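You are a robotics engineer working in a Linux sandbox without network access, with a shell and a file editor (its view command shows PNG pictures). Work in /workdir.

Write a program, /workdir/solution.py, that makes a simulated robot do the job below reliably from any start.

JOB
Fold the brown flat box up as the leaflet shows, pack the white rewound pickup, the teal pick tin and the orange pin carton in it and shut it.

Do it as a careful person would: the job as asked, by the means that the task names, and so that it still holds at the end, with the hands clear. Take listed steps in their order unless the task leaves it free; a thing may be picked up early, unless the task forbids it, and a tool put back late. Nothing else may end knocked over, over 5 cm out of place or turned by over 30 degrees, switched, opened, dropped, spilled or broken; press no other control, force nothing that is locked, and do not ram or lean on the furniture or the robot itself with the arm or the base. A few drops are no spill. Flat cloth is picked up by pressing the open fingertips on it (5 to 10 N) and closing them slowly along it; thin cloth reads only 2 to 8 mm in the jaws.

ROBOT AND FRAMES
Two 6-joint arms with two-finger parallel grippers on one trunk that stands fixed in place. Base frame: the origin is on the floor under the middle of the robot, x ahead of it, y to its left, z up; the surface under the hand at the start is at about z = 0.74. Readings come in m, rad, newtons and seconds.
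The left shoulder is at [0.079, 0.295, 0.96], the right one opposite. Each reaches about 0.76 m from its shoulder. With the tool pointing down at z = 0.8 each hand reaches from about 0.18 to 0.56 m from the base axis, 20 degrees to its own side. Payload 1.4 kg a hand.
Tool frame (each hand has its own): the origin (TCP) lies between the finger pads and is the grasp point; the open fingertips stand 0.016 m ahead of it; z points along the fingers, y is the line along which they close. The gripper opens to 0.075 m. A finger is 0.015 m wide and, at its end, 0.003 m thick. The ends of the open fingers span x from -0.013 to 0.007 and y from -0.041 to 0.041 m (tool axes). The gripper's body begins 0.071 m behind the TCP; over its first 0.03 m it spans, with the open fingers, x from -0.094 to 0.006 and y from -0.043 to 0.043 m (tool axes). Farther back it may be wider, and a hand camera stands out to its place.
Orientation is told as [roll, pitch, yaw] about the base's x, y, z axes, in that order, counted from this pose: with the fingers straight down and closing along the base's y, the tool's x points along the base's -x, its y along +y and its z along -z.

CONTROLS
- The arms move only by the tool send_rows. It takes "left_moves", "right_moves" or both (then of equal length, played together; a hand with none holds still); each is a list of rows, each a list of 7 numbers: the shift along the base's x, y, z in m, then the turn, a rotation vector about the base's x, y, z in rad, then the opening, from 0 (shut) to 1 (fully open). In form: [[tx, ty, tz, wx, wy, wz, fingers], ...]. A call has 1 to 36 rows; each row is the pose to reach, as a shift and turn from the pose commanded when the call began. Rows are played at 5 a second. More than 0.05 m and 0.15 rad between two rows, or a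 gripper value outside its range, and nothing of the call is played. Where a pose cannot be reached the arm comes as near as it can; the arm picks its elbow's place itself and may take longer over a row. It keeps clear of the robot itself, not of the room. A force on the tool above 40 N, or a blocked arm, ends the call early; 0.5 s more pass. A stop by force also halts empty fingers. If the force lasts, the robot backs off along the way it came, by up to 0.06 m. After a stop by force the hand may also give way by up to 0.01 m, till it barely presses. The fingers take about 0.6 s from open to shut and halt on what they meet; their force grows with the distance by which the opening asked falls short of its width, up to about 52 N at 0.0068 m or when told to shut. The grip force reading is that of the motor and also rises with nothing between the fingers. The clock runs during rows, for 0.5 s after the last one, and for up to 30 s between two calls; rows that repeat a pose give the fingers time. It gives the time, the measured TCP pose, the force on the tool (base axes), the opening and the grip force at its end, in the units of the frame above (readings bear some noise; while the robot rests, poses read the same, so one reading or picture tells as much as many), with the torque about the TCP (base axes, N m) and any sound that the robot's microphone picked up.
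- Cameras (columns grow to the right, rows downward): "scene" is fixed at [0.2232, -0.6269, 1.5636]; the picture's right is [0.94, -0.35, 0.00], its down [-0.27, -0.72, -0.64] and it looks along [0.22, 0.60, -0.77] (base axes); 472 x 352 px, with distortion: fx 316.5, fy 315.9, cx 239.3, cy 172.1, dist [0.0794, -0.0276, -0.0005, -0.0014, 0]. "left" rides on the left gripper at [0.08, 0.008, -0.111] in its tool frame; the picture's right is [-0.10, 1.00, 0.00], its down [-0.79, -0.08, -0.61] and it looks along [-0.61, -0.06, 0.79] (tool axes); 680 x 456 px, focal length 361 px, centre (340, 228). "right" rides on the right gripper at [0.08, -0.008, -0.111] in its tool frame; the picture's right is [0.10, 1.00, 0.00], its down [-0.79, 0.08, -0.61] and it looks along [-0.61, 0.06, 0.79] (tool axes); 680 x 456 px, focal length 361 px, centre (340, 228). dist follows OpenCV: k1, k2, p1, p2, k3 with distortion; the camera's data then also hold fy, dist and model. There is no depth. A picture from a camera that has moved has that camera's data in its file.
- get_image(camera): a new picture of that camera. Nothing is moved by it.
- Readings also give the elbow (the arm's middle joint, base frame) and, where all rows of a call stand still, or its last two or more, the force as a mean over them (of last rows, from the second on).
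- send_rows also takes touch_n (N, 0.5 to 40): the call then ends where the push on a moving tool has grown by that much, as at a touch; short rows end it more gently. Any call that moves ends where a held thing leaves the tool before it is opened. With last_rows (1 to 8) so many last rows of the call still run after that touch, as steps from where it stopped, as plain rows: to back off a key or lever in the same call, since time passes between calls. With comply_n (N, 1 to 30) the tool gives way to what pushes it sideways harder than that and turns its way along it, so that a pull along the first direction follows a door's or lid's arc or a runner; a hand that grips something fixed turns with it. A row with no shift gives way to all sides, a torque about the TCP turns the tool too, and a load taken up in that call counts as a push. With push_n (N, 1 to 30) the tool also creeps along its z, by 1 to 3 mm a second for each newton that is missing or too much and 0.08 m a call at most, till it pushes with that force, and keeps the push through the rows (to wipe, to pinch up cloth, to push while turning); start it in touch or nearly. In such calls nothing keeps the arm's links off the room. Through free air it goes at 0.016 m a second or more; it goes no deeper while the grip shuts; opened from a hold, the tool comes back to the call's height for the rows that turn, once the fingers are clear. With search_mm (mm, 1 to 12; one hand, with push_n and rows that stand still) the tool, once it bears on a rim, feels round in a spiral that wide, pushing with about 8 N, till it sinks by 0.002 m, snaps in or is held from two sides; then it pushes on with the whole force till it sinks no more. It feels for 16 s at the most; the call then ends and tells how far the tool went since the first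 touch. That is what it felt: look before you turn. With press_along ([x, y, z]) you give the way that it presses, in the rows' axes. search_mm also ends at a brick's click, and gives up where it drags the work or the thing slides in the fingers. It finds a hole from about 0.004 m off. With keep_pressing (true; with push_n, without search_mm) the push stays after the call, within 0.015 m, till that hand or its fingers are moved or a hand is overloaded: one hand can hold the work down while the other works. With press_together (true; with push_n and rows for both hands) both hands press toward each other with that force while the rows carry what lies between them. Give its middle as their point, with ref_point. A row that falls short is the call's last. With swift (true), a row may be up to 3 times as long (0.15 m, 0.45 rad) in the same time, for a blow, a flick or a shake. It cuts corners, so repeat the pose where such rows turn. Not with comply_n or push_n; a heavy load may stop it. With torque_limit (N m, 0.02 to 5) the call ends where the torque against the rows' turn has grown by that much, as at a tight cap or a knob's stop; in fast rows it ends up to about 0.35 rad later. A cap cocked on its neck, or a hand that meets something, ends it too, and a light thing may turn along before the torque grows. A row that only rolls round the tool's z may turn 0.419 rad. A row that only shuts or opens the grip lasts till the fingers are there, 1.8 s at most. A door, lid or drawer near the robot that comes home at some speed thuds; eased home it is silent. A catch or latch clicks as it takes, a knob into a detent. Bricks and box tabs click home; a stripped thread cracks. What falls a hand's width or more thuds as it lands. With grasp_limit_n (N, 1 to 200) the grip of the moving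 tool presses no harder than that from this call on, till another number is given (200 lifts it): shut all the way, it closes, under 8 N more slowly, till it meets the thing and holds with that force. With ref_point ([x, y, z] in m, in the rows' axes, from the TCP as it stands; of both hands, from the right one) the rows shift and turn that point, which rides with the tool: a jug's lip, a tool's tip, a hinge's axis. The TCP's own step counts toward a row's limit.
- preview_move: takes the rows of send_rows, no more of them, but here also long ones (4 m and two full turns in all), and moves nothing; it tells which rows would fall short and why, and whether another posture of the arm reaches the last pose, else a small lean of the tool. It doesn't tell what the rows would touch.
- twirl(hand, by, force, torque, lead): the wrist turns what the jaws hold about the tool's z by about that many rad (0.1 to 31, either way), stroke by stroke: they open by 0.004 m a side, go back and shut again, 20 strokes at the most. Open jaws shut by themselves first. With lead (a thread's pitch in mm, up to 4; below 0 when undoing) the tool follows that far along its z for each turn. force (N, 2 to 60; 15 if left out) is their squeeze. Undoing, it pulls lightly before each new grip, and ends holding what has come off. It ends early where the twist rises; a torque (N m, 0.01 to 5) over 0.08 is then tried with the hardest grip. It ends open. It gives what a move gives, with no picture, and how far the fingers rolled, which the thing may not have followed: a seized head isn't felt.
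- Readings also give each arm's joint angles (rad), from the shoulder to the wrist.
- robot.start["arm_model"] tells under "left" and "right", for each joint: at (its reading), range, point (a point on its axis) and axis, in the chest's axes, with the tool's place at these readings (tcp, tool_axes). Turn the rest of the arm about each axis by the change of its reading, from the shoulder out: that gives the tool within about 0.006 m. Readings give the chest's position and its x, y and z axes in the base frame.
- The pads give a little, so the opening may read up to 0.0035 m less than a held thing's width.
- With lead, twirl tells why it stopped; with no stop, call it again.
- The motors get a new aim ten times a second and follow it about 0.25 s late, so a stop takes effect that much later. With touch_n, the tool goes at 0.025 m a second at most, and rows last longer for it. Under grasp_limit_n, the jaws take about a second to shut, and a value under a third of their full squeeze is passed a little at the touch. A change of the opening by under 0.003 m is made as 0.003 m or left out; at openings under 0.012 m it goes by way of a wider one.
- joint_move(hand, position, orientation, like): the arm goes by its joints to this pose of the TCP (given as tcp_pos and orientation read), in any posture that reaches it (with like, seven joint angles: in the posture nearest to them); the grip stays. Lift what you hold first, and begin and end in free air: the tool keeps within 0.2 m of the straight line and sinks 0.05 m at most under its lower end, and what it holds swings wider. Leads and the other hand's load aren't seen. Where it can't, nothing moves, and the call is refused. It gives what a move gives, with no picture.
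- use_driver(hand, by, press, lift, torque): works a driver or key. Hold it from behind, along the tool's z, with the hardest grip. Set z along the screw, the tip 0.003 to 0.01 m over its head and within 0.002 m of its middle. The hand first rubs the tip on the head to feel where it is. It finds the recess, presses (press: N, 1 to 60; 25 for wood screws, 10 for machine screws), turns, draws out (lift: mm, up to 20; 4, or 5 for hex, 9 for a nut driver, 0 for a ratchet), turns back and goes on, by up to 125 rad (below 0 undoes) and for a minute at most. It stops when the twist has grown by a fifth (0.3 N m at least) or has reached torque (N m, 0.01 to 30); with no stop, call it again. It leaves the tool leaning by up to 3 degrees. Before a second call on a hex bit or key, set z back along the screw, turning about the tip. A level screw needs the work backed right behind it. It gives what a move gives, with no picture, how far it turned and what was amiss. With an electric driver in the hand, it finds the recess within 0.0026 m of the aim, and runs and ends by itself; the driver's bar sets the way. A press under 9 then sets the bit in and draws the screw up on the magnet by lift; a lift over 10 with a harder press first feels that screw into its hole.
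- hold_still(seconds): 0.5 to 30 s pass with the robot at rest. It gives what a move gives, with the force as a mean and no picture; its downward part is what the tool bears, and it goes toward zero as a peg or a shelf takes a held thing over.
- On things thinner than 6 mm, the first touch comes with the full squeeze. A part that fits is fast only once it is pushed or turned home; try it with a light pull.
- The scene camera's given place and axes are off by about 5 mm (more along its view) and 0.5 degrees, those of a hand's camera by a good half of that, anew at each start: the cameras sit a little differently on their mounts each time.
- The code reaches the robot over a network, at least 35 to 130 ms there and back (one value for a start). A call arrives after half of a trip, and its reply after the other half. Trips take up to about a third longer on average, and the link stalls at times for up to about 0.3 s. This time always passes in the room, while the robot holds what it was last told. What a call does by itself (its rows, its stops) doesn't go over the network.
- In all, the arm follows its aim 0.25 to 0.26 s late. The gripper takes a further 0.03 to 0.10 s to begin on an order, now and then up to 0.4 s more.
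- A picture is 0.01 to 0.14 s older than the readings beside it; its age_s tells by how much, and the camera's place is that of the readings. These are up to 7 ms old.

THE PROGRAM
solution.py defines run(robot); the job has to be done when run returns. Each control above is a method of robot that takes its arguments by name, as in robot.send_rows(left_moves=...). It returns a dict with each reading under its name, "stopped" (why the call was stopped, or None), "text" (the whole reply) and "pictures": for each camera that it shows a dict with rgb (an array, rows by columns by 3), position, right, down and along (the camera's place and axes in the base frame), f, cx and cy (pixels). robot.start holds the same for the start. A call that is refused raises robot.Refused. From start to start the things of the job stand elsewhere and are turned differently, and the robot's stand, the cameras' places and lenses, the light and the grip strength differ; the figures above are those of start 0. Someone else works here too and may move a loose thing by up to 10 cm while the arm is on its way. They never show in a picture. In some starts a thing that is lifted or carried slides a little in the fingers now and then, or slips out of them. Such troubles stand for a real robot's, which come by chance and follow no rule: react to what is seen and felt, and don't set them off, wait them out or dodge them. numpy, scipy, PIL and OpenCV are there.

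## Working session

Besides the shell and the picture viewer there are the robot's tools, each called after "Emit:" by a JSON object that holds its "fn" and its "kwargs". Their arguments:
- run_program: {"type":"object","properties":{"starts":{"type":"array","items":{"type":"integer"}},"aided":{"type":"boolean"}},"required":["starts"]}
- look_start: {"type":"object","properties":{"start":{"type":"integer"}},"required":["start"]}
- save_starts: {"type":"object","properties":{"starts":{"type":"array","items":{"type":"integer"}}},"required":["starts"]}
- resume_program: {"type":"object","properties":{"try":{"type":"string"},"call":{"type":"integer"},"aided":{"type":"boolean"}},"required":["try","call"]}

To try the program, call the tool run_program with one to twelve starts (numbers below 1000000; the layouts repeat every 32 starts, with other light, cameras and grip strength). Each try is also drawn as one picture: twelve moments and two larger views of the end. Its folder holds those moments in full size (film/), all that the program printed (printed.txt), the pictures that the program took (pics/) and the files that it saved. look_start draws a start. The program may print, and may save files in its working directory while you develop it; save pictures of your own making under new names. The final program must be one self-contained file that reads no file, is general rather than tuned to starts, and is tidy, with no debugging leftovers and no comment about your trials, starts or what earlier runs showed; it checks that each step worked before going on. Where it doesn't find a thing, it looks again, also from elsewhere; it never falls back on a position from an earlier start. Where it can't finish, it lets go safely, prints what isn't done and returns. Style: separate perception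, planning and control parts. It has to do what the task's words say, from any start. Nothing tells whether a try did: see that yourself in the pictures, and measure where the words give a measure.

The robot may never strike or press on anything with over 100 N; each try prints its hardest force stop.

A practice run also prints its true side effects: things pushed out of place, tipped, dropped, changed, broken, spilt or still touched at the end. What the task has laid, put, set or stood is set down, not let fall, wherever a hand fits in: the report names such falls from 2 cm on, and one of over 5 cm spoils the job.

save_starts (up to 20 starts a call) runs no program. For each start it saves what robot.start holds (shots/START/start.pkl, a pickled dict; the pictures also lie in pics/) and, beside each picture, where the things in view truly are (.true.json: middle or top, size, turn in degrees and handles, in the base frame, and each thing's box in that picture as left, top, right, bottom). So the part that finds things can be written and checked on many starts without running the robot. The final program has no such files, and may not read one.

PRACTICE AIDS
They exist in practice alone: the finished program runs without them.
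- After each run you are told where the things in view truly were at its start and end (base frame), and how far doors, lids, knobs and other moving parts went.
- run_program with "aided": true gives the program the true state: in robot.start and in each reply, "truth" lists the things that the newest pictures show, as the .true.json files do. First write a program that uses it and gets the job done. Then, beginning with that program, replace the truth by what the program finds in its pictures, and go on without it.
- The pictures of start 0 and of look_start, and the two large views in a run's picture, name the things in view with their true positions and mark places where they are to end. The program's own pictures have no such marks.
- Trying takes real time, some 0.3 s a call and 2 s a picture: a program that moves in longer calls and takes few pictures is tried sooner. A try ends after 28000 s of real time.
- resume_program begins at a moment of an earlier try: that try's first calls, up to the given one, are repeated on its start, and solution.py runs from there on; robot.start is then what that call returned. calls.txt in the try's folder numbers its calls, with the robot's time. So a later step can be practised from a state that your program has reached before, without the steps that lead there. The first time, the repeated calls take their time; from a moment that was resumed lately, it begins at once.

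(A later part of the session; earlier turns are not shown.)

View /workdir/runs/004_start0/film.png

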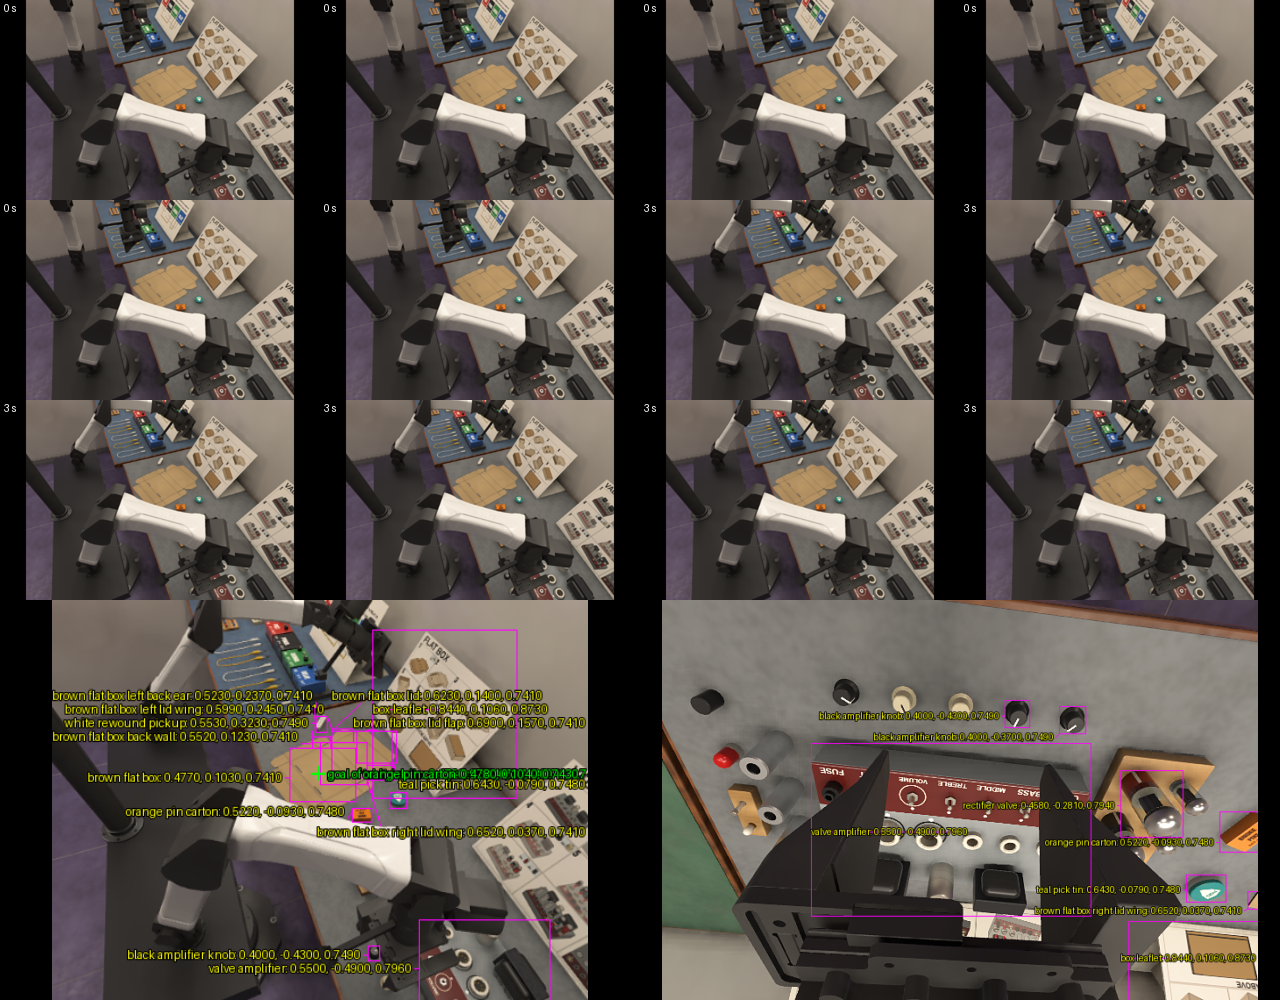

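View /workdir/tmp/a2.png

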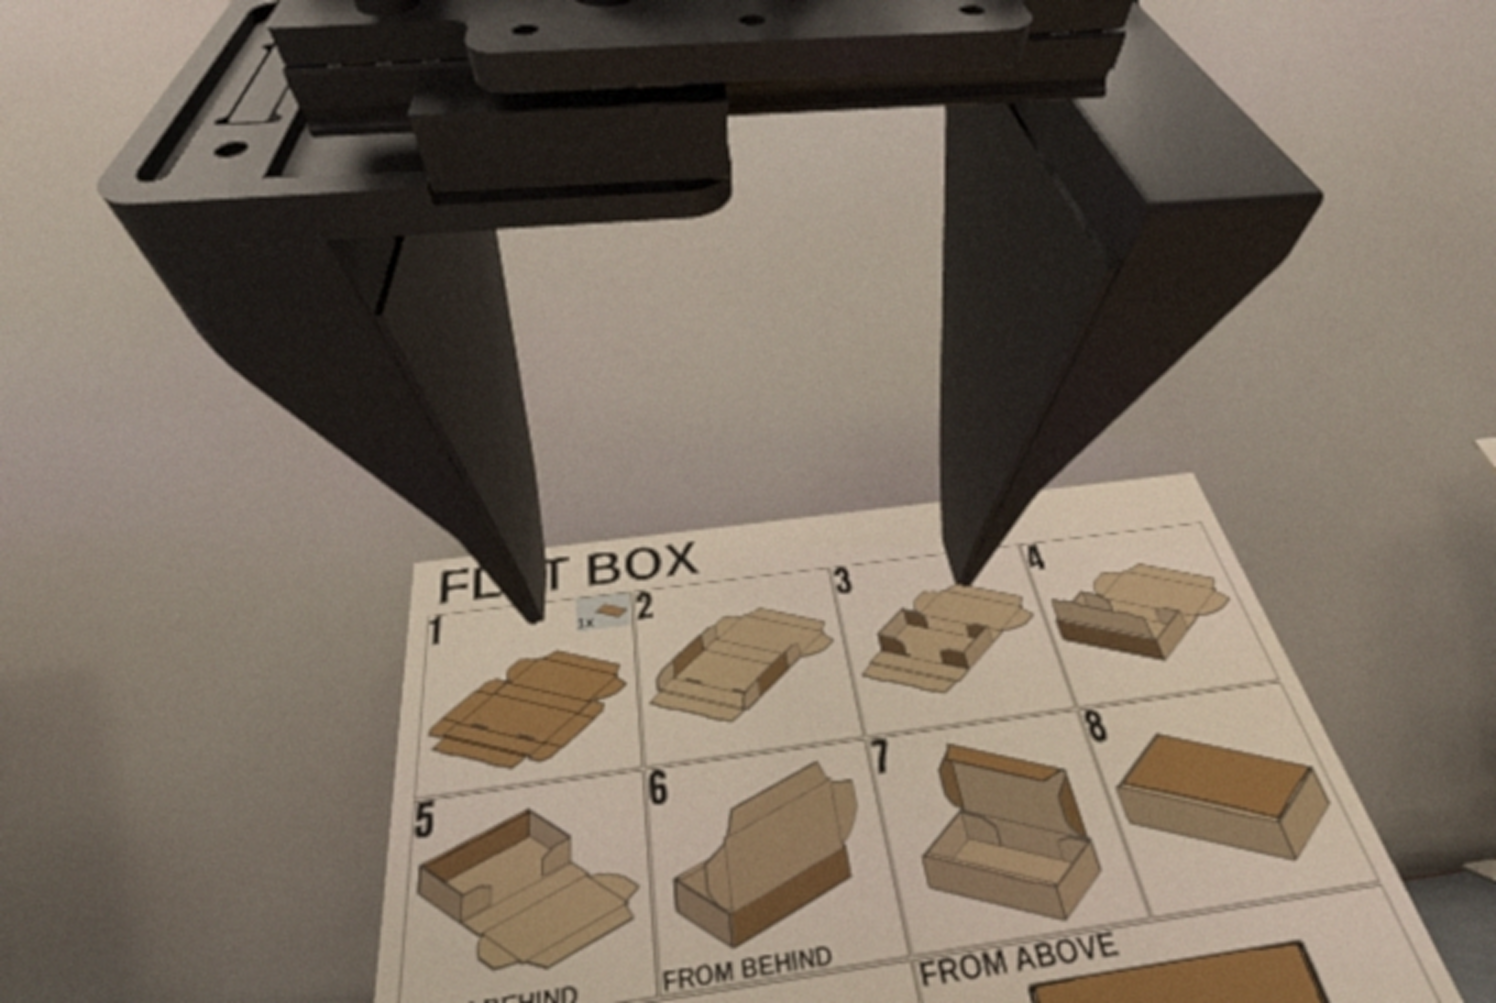

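View /workdir/tmp/a3.png

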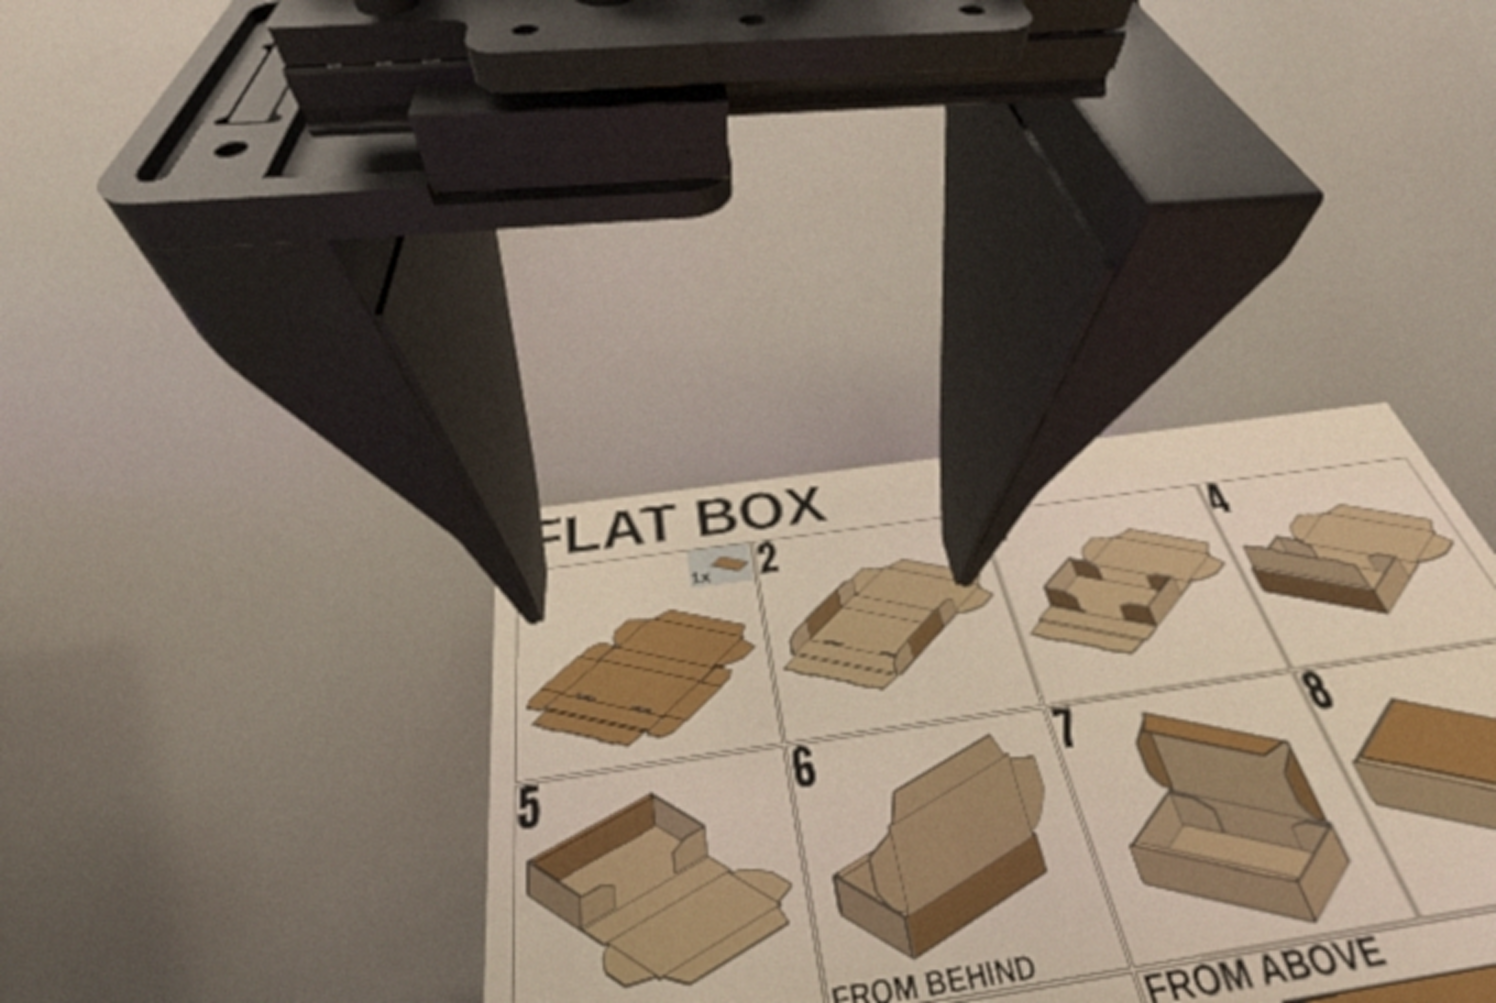

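```bash
cd /workdir
cat > dev/base.py <<'E'
import numpy as np, pickle, os
from scipy.spatial.transform import Rotation as Rot
np.set_printoptions(precision=4,suppress=True,linewidth=200)
R0=np.diag([-1.,1,-1])
def rpy2R(o): return Rot.from_euler('xyz',o).as_matrix()@R0
def R2rpy(R): return Rot.from_matrix(R@R0).as_euler('xyz')
def rv(v): return Rot.from_rotvec(v).as_matrix()
def Rz(a): return rv([0,0,a])
def Ry(a): return rv([0,a,0])
def Rx(a): return rv([a,0,0])
def logR(R): return Rot.from_matrix(R).as_rotvec()
class Log:
    """wraps robot, keeps all replies"""
    def __init__(s,robot): s.r=robot; s.start=robot.start; s.Refused=robot.Refused; s.log=[('start',{},robot.start)]
    def __getattr__(s,n):
        def f(**k):
            o=getattr(s.r,n)(**k); s.log.append((n,k,o)); return o
        return f
    def save(s): pickle.dump(s.log,open('log.pkl','wb'))
E
cat > solution.py <<'E'
import sys; sys.path.insert(0,'/workdir/dev')
from base import *
import time
def run(robot):
    robot=Log(robot)
    try: go(robot)
    finally: robot.save()
def jm(robot,h,p,o):
    try:
        r=robot.joint_move(hand=h,position=list(map(float,p)),orientation=list(map(float,o)))
        r=robot.hold_still(seconds=0.5)
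        return True
    except robot.Refused as e:
        print('refused',h,p,o,e); return False
def go(robot):
    t=time.time()
    for p,o in [((.45,.1,1.05),(0,0,0)),((.55,.1,1.0),(0,0,0)),((.62,.12,.95),(0,0,0)),((.55,.1,.9),(0,0,0.25)),((.45,.1,.9),(0,0,0.25)),((.5,.2,.85),(0,0,0.25)),((.5,.0,.85),(0,0,0.25)),
        ((.5,.1,.95),(0,0,-1.2)),((.5,.1,.95),(0,0,1.2)),((.55,.1,.95),(0,0,-1.7)),((.55,.1,.9),(0,-.5,0)),((.5,.1,.9),(0,-.8,0)),((.45,.1,.9),(0,.4,0)),((.45,.1,.9),(.5,0,0)),((.45,.1,.9),(-.5,0,0)),((.45,.1,1.05),(0,0,0))]:
        if jm(robot,'left',p,o): robot.get_image(camera='left')
    print('t',time.time()-t)
    r=robot.send_rows(left_moves=[[0,0,0,0,0,0,0]]*5)
    print(r['text']); print(r.keys(), list(r.get('pictures',{})),time.time()-t)
    robot.get_image(camera='left')
    # views of the left gripper by the right camera
    jm(robot,'left',(.40,.06,1.0),(0,0,0))
    jm(robot,'right',(.40,-.16,0.97),(0,-1.0,1.57))
    robot.get_image(camera='right')
    jm(robot,'left',(.40,.06,1.0),(0,0,1.57))
    robot.get_image(camera='right')
    jm(robot,'left',(.40,.06,1.0),(0,0,-1.57))
    robot.get_image(camera='right')
    r=robot.send_rows(left_moves=[[0,0,0,0,0,0,1]]*5)
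    robot.get_image(camera='right')
    jm(robot,'left',(.40,.06,1.0),(0,0,0))
    robot.get_image(camera='right')
    print(robot.preview_move(left_moves=[[0.5,0,0,0,0,0,1]])['text'])
E
```

```text
(no output)
```

Emit:
{"fn": "run_program", "kwargs": {"starts": [0], "aided": true}}

```text
start 0: the program ran to its end; ended at 18 s after 41 calls; force stops 0; side effects: none; picture: runs/005_start0/film.png
truly, at the start (base frame, m): brown flat box middle [0.477, 0.103, 0.741], turned -76.0 degrees; white rewound pickup middle [0.553, 0.323, 0.749], turned 48.0 degrees; brown flat box inside top [0.478, 0.104, 0.743], turned -76.0 degrees; teal pick tin middle [0.643, -0.079, 0.748], turned -15.0 degrees; orange pin carton middle [0.522, -0.093, 0.748], turned 164.0 degrees; black amplifier knob middle [0.4, -0.43, 0.749], turned -105.0 degrees; black amplifier knob middle [0.4, -0.37, 0.749], turned -130.0 degrees; brown flat box left front ear middle [0.37, 0.198, 0.741], turned to -0.0 degrees (shut 90.0, open 0.0); valve amplifier middle [0.55, -0.49, 0.796], turned -90.0 degrees; rectifier valve middle [0.458, -0.281, 0.794], turned -55.0 degrees; brown flat box left side middle [0.448, 0.218, 0.741], turned to 0.0 degrees (shut 90.0, open 0.0); brown flat box inner wall middle [0.353, 0.072, 0.741], turned to -0.0 degrees (shut 90.0, open 0.0); brown flat box wall top middle [0.377, 0.078, 0.741], turned to -0.0 degrees (shut 90.0, open 0.0); brown flat box front wall middle [0.401, 0.084, 0.741], turned to -0.0 degrees (shut 90.0, open 0.0); power valve middle [0.52, -0.281, 0.788], turned -70.0 degrees; brown flat box left back ear middle [0.523, 0.237, 0.741], turned to 0.0 degrees (shut 90.0, open 0.0)
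truly, at the end (base frame, m): brown flat box middle [0.477, 0.103, 0.741], turned -76.0 degrees; white rewound pickup middle [0.553, 0.323, 0.749], turned 48.0 degrees; brown flat box inside top [0.478, 0.104, 0.743], turned -76.0 degrees; teal pick tin middle [0.643, -0.079, 0.748], turned -15.0 degrees; orange pin carton middle [0.522, -0.093, 0.748], turned 164.0 degrees; brown flat box front wall middle [0.401, 0.084, 0.741], turned to -0.0 degrees (shut 90.0, open 0.0); brown flat box wall top middle [0.377, 0.078, 0.741], turned to -0.0 degrees (shut 90.0, open 0.0); brown flat box inner wall middle [0.353, 0.072, 0.741], turned to -0.0 degrees (shut 90.0, open 0.0); brown flat box back wall middle [0.552, 0.123, 0.741], turned to -0.0 degrees (shut 90.0, open 0.0); brown flat box left side middle [0.448, 0.218, 0.741], turned to 0.0 degrees (shut 90.0, open 0.0); brown flat box right side middle [0.506, -0.011, 0.741], turned to 0.0 degrees (shut 90.0, open 0.0); brown flat box left front ear middle [0.37, 0.198, 0.741], turned to -0.0 degrees (shut 90.0, open 0.0); brown flat box right front ear middle [0.428, -0.031, 0.741], turned to -0.0 degrees (shut 90.0, open 0.0); small valve middle [0.458, -0.229, 0.778], turned -90.0 degrees; rectifier valve middle [0.458, -0.281, 0.794], turned -55.0 degrees; brown flat box left back ear middle [0.523, 0.237, 0.741], turned to 0.0 degrees (shut 90.0, open 0.0)
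truly, parts that move: brown flat box left front ear turns from 90 (shut) to 0 (open) degrees: -0 at the start, -0 to -0 on the way, -0 at the end; brown flat box left side turns from 90 (shut) to 0 (open) degrees: 0 at the start, 0 to 0 on the way, 0 at the end; brown flat box inner wall turns from 90 (shut) to 0 (open) degrees: -0 at the start, -0 to -0 on the way, -0 at the end; brown flat box wall top turns from 90 (shut) to 0 (open) degrees: -0 at the start, -0 to -0 on the way, -0 at the end; brown flat box front wall turns from 90 (shut) to 0 (open) degrees: -0 at the start, -0 to -0 on the way, -0 at the end; brown flat box left back ear turns from 90 (shut) to 0 (open) degrees: 0 at the start, 0 to 0 on the way, 0 at the end; brown flat box back wall turns from 90 (shut) to 0 (open) degrees: -0 at the start, -0 to -0 on the way, -0 at the end; brown flat box right side turns from 90 (shut) to 0 (open) degrees: 0 at the start, 0 to 0 on the way, 0 at the end
e; nothing moved
refused left (0.55, 0.1, 0.9) (0, 0, 0.25) it found no way there; nothing moved
refused left (0.5, 0.0, 0.85) (0, 0, 0.25) it found no way there; nothing moved
refused left (0.5, 0.1, 0.95) (0, 0, -1.2) it found no way there; nothing moved
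refused left (0.5, 0.1, 0.95) (0, 0, 1.2) it found no way there; nothing moved
refused left (0.55, 0.1, 0.95) (0, 0, -1.7) it found no way there; nothing moved
refused left (0.45, 0.1, 0.9) (0, 0.4, 0) it found no way there; nothing moved
refused left (0.45, 0.1, 0.9) (0.5, 0, 0) it found no way there; nothing moved
refused left (0.45, 0.1, 1.05) (0, 0, 0) it found no way there; nothing moved
t 21.758611917495728
time: 13.5
left_tcp_pos: [0.4495, 0.0999, 0.8995]
left_orientation: [-0.501, 0.002, -0.002]
left_force: [0.5, -0.4, -0.2]
left_mean force: [-0.42, 0.18, -0.06]
left_wrist_torque: [-0.02, 0.0, 0.01]
left_width: 0.0
left_gripper_force: 40.3
left_joint angles: [0.271, 0.705, 0.0, 1.274, 1.019, 1.089, 0.305]
left_elbow: [0.2438, 0.2489, 1.1611]
right_tcp_pos: [0.3553, -0.4824, 0.9508]
right_orientation: [-0.01, 0.0, -0.004]
right_force: [-0.1, 0.2, 0.0]
right_mean force: [0.05, 0.06, -0.15]
right_wrist_torque: [-0.01, 0.0, -0.04]
right_width: 0.075
right_gripper_force: 0.0
right_joint angles: [-0.49, 0.438, 0.0, 1.403, 1.295, 1.58, -0.487]
right_elbow: [0.1761, -0.3621, 1.1991]
left joints allow a turn about the tool's z of: [2.443, -1.745]
chest position: [-0.0, 0.0001, 0.96]
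chest axes: [[1.0, 0.0, 0.0], [0.0, 1.0, 0.0], [0.0, 0.0, 1.0]]
dict_keys(['stopped', 'text', 'time', 'left_tcp_pos', 'left_orientation', 'left_force', 'left_mean force', 'left_wrist_torque', 'left_width', 'left_gripper_force', 'left_joint angles', 'left_elbow', 'right_tcp_pos', 'right_orientation', 'right_force', 'right_mean force', 'right_wrist_torque', 'right_width', 'right_gripper_force', 'right_joint angles', 'right_elbow', "left joints allow a turn about the tool's z of", 'chest position', 'chest axes', 'truth', 'pictures']) [] 24.19491934776306
refused left (0.4, 0.06, 1.0) (0, 0, 0) it found no way there; nothing moved
refused left (0.4, 0.06, 1.0) (0, 0, 1.57) it found no way there; nothing moved
refused left (0.4, 0.06, 1.0) (0, 0, -1.57) it found no way there; nothing moved
refused left (0.4, 0.06, 1.0) (0, 0, 0) it found no way there; nothing moved
left hand would fall short: row 1 (row 1: the arm can't take that pose from this posture; short by 0.43 m and 0.0 rad; no clear posture reaches the last pose from here)
```

```bash
cd /workdir; cat >> dev/base.py <<'E'

class Kin:
    def __init__(s,start,hand):
        m=start['arm_model'][hand]; k=[0,1,3,4,5,6]
        s.at=np.array(m['at'])[k]; s.rng=np.array(m['range'])[k]
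        c=np.array(start['chest position'])
        s.pt=np.array(m['point'])[k]+c; ax=np.array(m['axis'])[k]; s.ax=ax/np.linalg.norm(ax,axis=1)[:,None]
        s.tcp=np.array(m['tcp'])+c; s.R=Rot.from_matrix(np.array(m['tool_axes']).T).as_matrix()
        s.K=np.array([[[0,-a[2],a[1]],[a[2],0,-a[0]],[-a[1],a[0],0]] for a in s.ax]); s.K2=s.K@s.K
    def fk(s,q,full=False):
        R=np.eye(3); t=np.zeros(3); P=[];A=[]
        for i in range(6):
            P.append(R@s.pt[i]+t); A.append(R@s.ax[i])
            d=q[i]-s.at[i]; Ri=np.eye(3)+np.sin(d)*s.K[i]+(1-np.cos(d))*s.K2[i]
            t=t+R@(s.pt[i]-Ri@s.pt[i]); R=R@Ri
        p=R@s.tcp+t
        if full: return p,R@s.R,np.array(P),np.array(A)
        return p,R@s.R
    def jac(s,q):
        p,R,P,A=s.fk(q,True); return np.vstack([np.cross(A,p-P).T,A.T])
    def ik(s,p,R,q0=None,it=40):
        q=(s.at if q0 is None else np.array(q0)).copy()
        for _ in range(it):
            pp,RR,P,A=s.fk(q,True); e=np.r_[p-pp,0.2*logR(R@RR.T)]
            if np.abs(e).max()<1e-5: break
            J=np.vstack([np.cross(A,pp-P).T,0.2*A.T])
            dq=np.linalg.solve(J.T@J+1e-5*np.eye(6),J.T@e); m=np.abs(dq).max()
            q=np.clip(q+dq*min(1,0.4/m),s.rng[:,0],s.rng[:,1])
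        return q,np.linalg.norm(e)
    def margin(s,q): return np.minimum(q-s.rng[:,0],s.rng[:,1]-q).min()
def q6(a): return np.array(a)[[0,1,3,4,5,6]]
E
cat > dev/k1.py <<'E'
from base import *
L=pickle.load(open('/workdir/runs/005_start0/log.pkl','rb'))
st=L[0][2]; K=Kin(st,'left')
for n,k,o in L:
    if n=='hold_still':
        p,R=K.fk(q6(o['left_joint angles'])); print(np.round((p-o['left_tcp_pos'])*1000,1),np.round(logR(R@rpy2R(o['left_orientation']).T),4),o['left_tcp_pos'],o['left_orientation'],o['left_joint angles'],o['left_force'])
for pitch in (0.4,0,-0.4,-0.8):
  print('pitch',pitch,'(radial plane; rows z, cols radius from joint1 axis .1...8)')
  for z in (1.05,1.0,.95,.9,.85,.8,.756):
    s=''
    for r in np.arange(.1,.8,.025):
        q,e=K.ik(np.array([.06+r,.3,z]),rpy2R([0,pitch,0])); s+='#' if e<1e-3 else '.'
    print(f'{z:.2f}',s,[round(float(.1+.025*i),3) for i in (s.find('#'),s.rfind('#'))])
E
cd dev; python3 k1.py; cd ..; ls runs/005_start0/pics/*.png; python3 -c "
import cv2,glob,numpy as np
fs=sorted(glob.glob('runs/005_start0/pics/*left.png'))[1:]
ims=[cv2.imread(f)[::-1,::-1] for f in fs]
while len(ims)%3: ims.append(ims[0]*0)
cv2.imwrite('tmp/a.png',np.vstack([np.hstack(ims[i:i+3]) for i in range(0,len(ims),3)]))
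"
```

```text
[-0.1 -0.1  0. ] [-0.0007  0.     -0.0012] [0.4495, 0.0995, 0.901] [-0.002, -0.004, 0.25] [0.414, 0.852, 0.0, 0.929, 1.356, 1.571, 0.663] [-4.2, 1.4, 0.5]
[-0.4 -0.2 -0.3] [ 0.0007  0.001  -0.0002] [0.5006, 0.2004, 0.8509] [0.003, 0.0, 0.253] [0.183, 0.983, 0.0, 0.89, 1.271, 1.574, 0.436] [-1.3, -0.4, 0.0]
[-0.4 -0.3  0.3] [ 0.0008  0.0009 -0.0011] [0.5506, 0.0993, 0.8992] [-0.009, -0.501, 0.009] [0.419, 0.785, 0.0, 1.082, 0.81, 1.763, 0.379] [3.0, -1.9, -0.4]
[0.1 0.1 0. ] [-0.0005 -0.0008 -0.0002] [0.5004, 0.0995, 0.8992] [-0.005, -0.794, 0.0] [0.515, 0.407, 0.0, 1.812, 0.195, 1.925, 0.377] [2.5, -1.8, -0.6]
[ 0.1 -0.3  0.1] [-0.0012  0.0018 -0.0018] [0.4493, 0.1005, 0.8998] [-0.496, -0.002, 0.006] [0.271, 0.7, 0.0, 1.281, 1.014, 1.094, 0.311] [-2.8, 1.1, 0.4]
[-0.1 -0.   0.4] [-0.0001 -0.0009  0.0002] [0.4497, 0.0997, 0.8995] [-0.501, 0.002, -0.002] [0.271, 0.705, 0.0, 1.274, 1.019, 1.089, 0.305] [0.3, 0.5, -0.5]
pitch 0.4 (radial plane; rows z, cols radius from joint1 axis .1...8)
1.05 ............................ [0.075, 0.075]
1.00 ............................ [0.075, 0.075]
0.95 ######...................... [0.1, 0.225]
0.90 #########................... [0.1, 0.3]
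0.85 ###########................. [0.1, 0.35]
0.80 ############................ [0.1, 0.375]
0.76 ############................ [0.1, 0.375]
pitch 0 (radial plane; rows z, cols radius from joint1 axis .1...8)
1.05 ............................ [0.075, 0.075]
1.00 ###########................. [0.1, 0.35]
0.95 #############............... [0.1, 0.4]
0.90 ###############............. [0.1, 0.45]
0.85 ###############............. [0.1, 0.45]
0.80 ################............ [0.1, 0.475]
0.76 ################............ [0.1, 0.475]
pitch -0.4 (radial plane; rows z, cols radius from joint1 axis .1...8)
1.05 ###############............. [0.1, 0.45]
1.00 #################........... [0.1, 0.5]
0.95 ##################.......... [0.1, 0.525]
0.90 ###################......... [0.1, 0.55]
0.85 ###################......... [0.1, 0.55]
0.80 .###################........ [0.125, 0.575]
0.76 ...#################........ [0.175, 0.575]
pitch -0.8 (radial plane; rows z, cols radius from joint1 axis .1...8)
1.05 ####################........ [0.1, 0.575]
1.00 #####################....... [0.1, 0.6]
0.95 ######################...... [0.1, 0.625]
0.90 .######################..... [0.125, 0.65]
0.85 ..#####################..... [0.15, 0.65]
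0.80 ......##################.... [0.25, 0.675]
0.76 ......##################.... [0.25, 0.675]
runs/005_start0/pics/000_left.png
runs/005_start0/pics/000_right.png
runs/005_start0/pics/000_scene.png
runs/005_start0/pics/007_left.png
runs/005_start0/pics/010_left.png
runs/005_start0/pics/018_left.png
runs/005_start0/pics/021_left.png
runs/005_start0/pics/027_left.png
runs/005_start0/pics/030_left.png
runs/005_start0/pics/034_right.png
runs/005_start0/pics/036_right.png
runs/005_start0/pics/038_right.png
runs/005_start0/pics/041_right.png
runs/005_start0/pics/043_right.png
```

View /workdir/tmp/a.png

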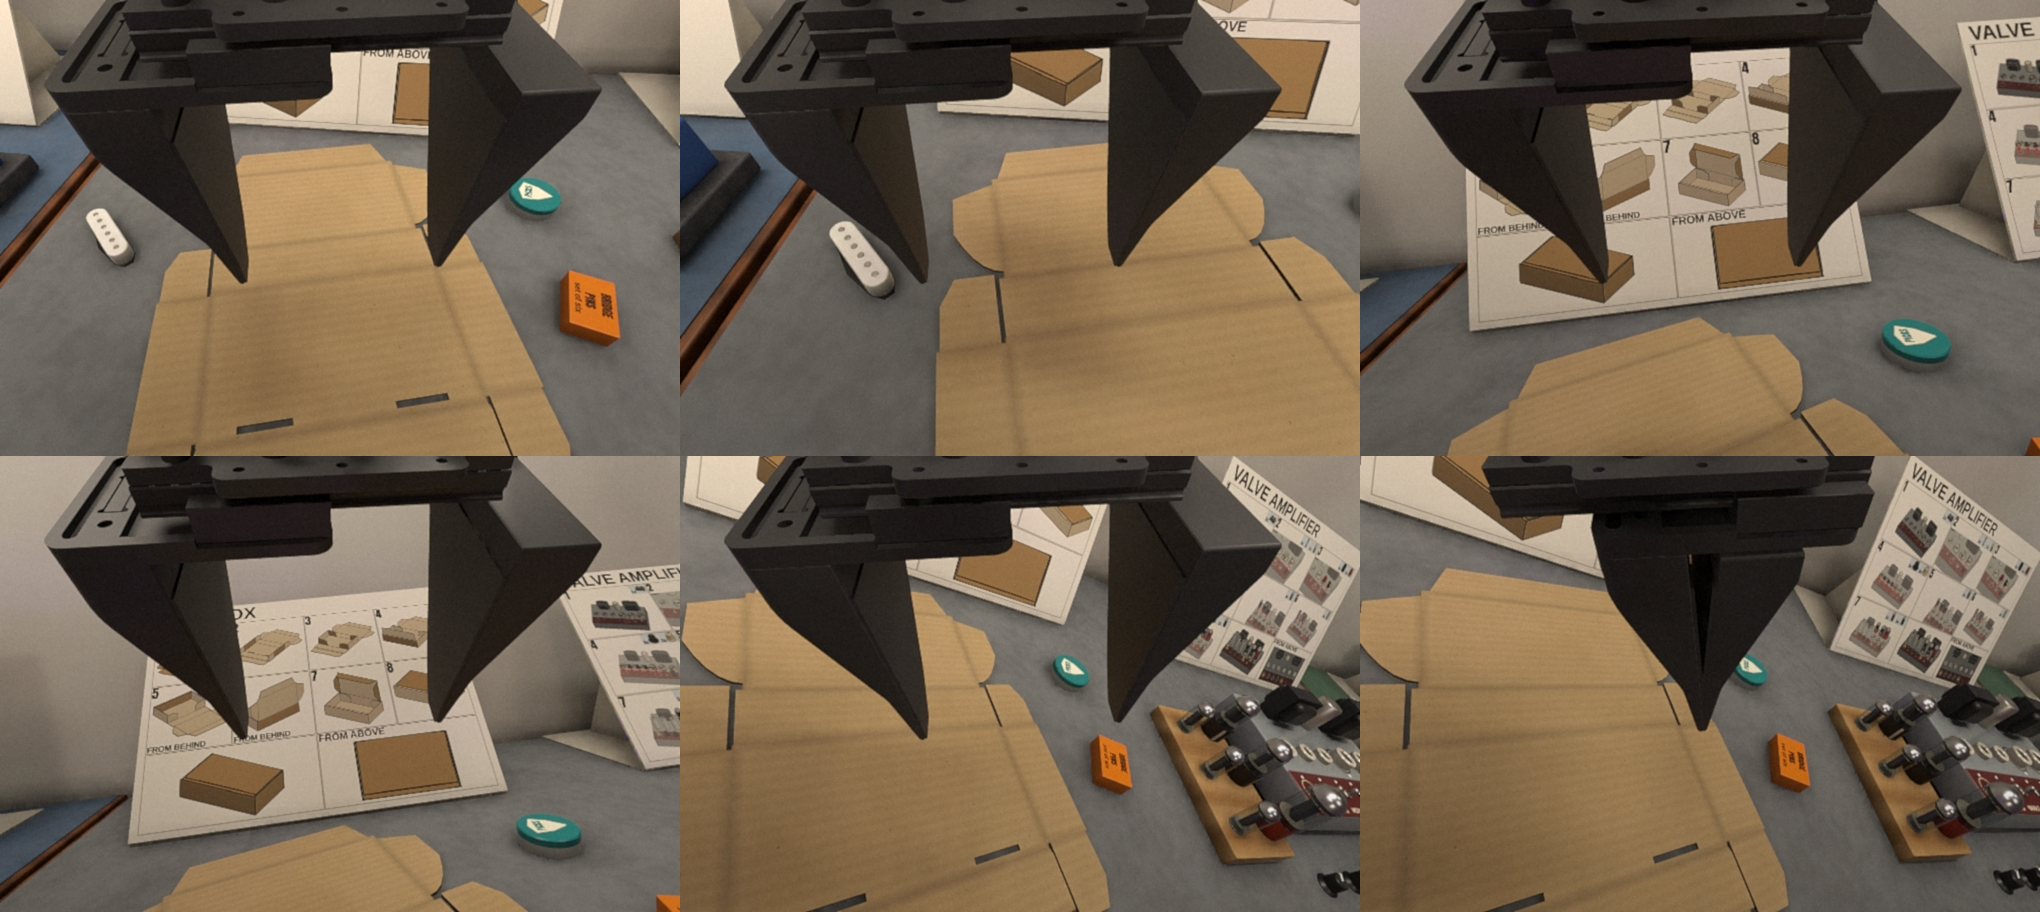

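```bash
cd /workdir; cat > solution.py <<'E'
import sys; sys.path.insert(0,'/workdir/dev')
from base import *
import time
def run(robot):
    robot=Log(robot)
    try: go(robot)
    finally: robot.save()
def jm(robot,h,p,o):
    try:
        r=robot.joint_move(hand=h,position=list(map(float,p)),orientation=list(map(float,o)))
        r=robot.hold_still(seconds=0.5)
        return True
    except robot.Refused as e:
        print('refused',h,p,o,e); return False
def go(robot):
    robot.send_rows(left_moves=[[0,0,0,0,0,0,0]]*4,right_moves=[[0,0,0,0,0,0,0]]*4)
    for p,o in [((.42,.12,.96),(0,0,0)),((.38,.14,.98),(0,0,0.25)),((.36,.10,.9),(0,0,0.25)),((.45,.22,.86),(0,0,0.25)),((.36,.2,.86),(0,0,0.25)),((.36,.05,.86),(0,0,0.25)),
        ((.45,.1,.95),(0,0,-1.3)),((.55,.1,.9),(0,-.3,-0.7)),((.58,.2,.88),(0,-.3,0)),((.35,.2,.9),(0,.3,0)),((.3,.25,.9),(0,0,-.9)),((.35,.1,.9),(.3,0,0)),((.45,.15,.95),(-.4,0,0)),((.35,.15,.97),(0,0,0))]:
        if jm(robot,'left',p,o): robot.get_image(camera='left')
    jm(robot,'left',(.33,.12,0.95),(0,0,0))
    for p,o in [((.36,-.06,0.96),(0,0,0.25)),((.40,-.05,0.9),(0,0,0.25)),((.48,-.05,0.88),(0,-.2,0.4)),((.40,-.1,0.9),(0,0,1.2)),((.55,-.05,0.88),(0,-.4,.7))]:
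        if jm(robot,'right',p,o): robot.get_image(camera='right')
    jm(robot,'right',(.33,-.15,0.97),(0,0,1.2))
    jm(robot,'left',(.30,.08,0.93),(0,0,0))
    jm(robot,'right',(.30,-.08,1.0),(0,-1.0,1.3))
    for yaw in (0,-.8,-1.57):
        jm(robot,'left',(.30,.08,0.93),(0,0,yaw)); robot.get_image(camera='right')
    robot.send_rows(left_moves=[[0,0,0,0,0,0,1]]*5); robot.get_image(camera='right')
    for yaw in (-.8,0,.8,1.3):
        jm(robot,'left',(.30,.08,0.93),(0,0,yaw)); robot.get_image(camera='right')
E
cat > dev/mont.py <<'E'
import cv2,glob,numpy as np,sys
# usage: mont.py out cols scale files...
out,cols,sc=sys.argv[1],int(sys.argv[2]),float(sys.argv[3])
ims=[]
for f in sys.argv[4:]:
    im=cv2.imread(f)
    if 'left' in f.split('/')[-1] or 'right' in f.split('/')[-1]: im=im[::-1,::-1]
    im=cv2.resize(im,(int(680*sc),int(456*sc)),interpolation=cv2.INTER_AREA if sc<1 else cv2.INTER_CUBIC)
    cv2.putText(im,f.split('/')[-1][:-4],(3,14),0,0.5,(0,255,255),1); ims.append(im)
while len(ims)%cols: ims.append(ims[0]*0)
cv2.imwrite(out,np.vstack([np.hstack(ims[i:i+cols]) for i in range(0,len(ims),cols)]))
E
```

```text
(no output)
```

Emit:
{"fn": "run_program", "kwargs": {"starts": [0]}}

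```text
start 0: the program ran to its end; ended at 66 s after 87 calls; force stops 0; side effects: none; picture: runs/006_start0/film.png
truly, at the start (base frame, m): brown flat box middle [0.477, 0.103, 0.741], turned -76.0 degrees; white rewound pickup middle [0.553, 0.323, 0.749], turned 48.0 degrees; brown flat box inside top [0.478, 0.104, 0.743], turned -76.0 degrees; teal pick tin middle [0.643, -0.079, 0.748], turned -15.0 degrees; orange pin carton middle [0.522, -0.093, 0.748], turned 164.0 degrees; black amplifier knob middle [0.4, -0.43, 0.749], turned -105.0 degrees; black amplifier knob middle [0.4, -0.37, 0.749], turned -130.0 degrees; brown flat box left front ear middle [0.37, 0.198, 0.741], turned to -0.0 degrees (shut 90.0, open 0.0); valve amplifier middle [0.55, -0.49, 0.796], turned -90.0 degrees; rectifier valve middle [0.458, -0.281, 0.794], turned -55.0 degrees; brown flat box left side middle [0.448, 0.218, 0.741], turned to 0.0 degrees (shut 90.0, open 0.0); brown flat box inner wall middle [0.353, 0.072, 0.741], turned to -0.0 degrees (shut 90.0, open 0.0); brown flat box wall top middle [0.377, 0.078, 0.741], turned to -0.0 degrees (shut 90.0, open 0.0); brown flat box front wall middle [0.401, 0.084, 0.741], turned to -0.0 degrees (shut 90.0, open 0.0); power valve middle [0.52, -0.281, 0.788], turned -70.0 degrees; brown flat box left back ear middle [0.523, 0.237, 0.741], turned to 0.0 degrees (shut 90.0, open 0.0)
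truly, at the end (base frame, m): brown flat box middle [0.477, 0.103, 0.741], turned -76.0 degrees; white rewound pickup middle [0.553, 0.323, 0.749], turned 48.0 degrees; brown flat box inside top [0.478, 0.104, 0.743], turned -76.0 degrees; teal pick tin middle [0.643, -0.079, 0.748], turned -15.0 degrees; orange pin carton middle [0.522, -0.093, 0.748], turned 164.0 degrees; brown flat box inner wall middle [0.353, 0.072, 0.741], turned to -0.0 degrees (shut 90.0, open 0.0); brown flat box wall top middle [0.377, 0.078, 0.741], turned to -0.0 degrees (shut 90.0, open 0.0); brown flat box front wall middle [0.401, 0.084, 0.741], turned to -0.0 degrees (shut 90.0, open 0.0); brown flat box left front ear middle [0.37, 0.198, 0.741], turned to -0.0 degrees (shut 90.0, open 0.0); brown flat box right front ear middle [0.428, -0.031, 0.741], turned to -0.0 degrees (shut 90.0, open 0.0); brown flat box left side middle [0.448, 0.218, 0.741], turned to 0.0 degrees (shut 90.0, open 0.0); brown flat box right side middle [0.506, -0.011, 0.741], turned to 0.0 degrees (shut 90.0, open 0.0); small valve middle [0.458, -0.229, 0.778], turned -90.0 degrees; brown flat box back wall middle [0.552, 0.123, 0.741], turned to -0.0 degrees (shut 90.0, open 0.0); rectifier valve middle [0.458, -0.281, 0.794], turned -55.0 degrees; brown flat box left back ear middle [0.523, 0.237, 0.741], turned to 0.0 degrees (shut 90.0, open 0.0)
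truly, parts that move: brown flat box left front ear turns from 90 (shut) to 0 (open) degrees: -0 at the start, -0 to -0 on the way, -0 at the end; brown flat box left side turns from 90 (shut) to 0 (open) degrees: 0 at the start, 0 to 0 on the way, 0 at the end; brown flat box inner wall turns from 90 (shut) to 0 (open) degrees: -0 at the start, -0 to -0 on the way, -0 at the end; brown flat box wall top turns from 90 (shut) to 0 (open) degrees: -0 at the start, -0 to -0 on the way, -0 at the end; brown flat box front wall turns from 90 (shut) to 0 (open) degrees: -0 at the start, -0 to -0 on the way, -0 at the end; brown flat box left back ear turns from 90 (shut) to 0 (open) degrees: 0 at the start, 0 to 0 on the way, 0 at the end; brown flat box back wall turns from 90 (shut) to 0 (open) degrees: -0 at the start, -0 to -0 on the way, -0 at the end; brown flat box right front ear turns from 90 (shut) to 0 (open) degrees: -0 at the start, -0 to -0 on the way, -0 at the end
refused left (0.45, 0.1, 0.95) (0, 0, -1.3) it found no way there; nothing moved
```

```bash
cd /workdir; python3 dev/mont.py tmp/a.png 3 1 $(ls runs/006_start0/pics/*right.png | tail -8)
```

```text
(no output)
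```

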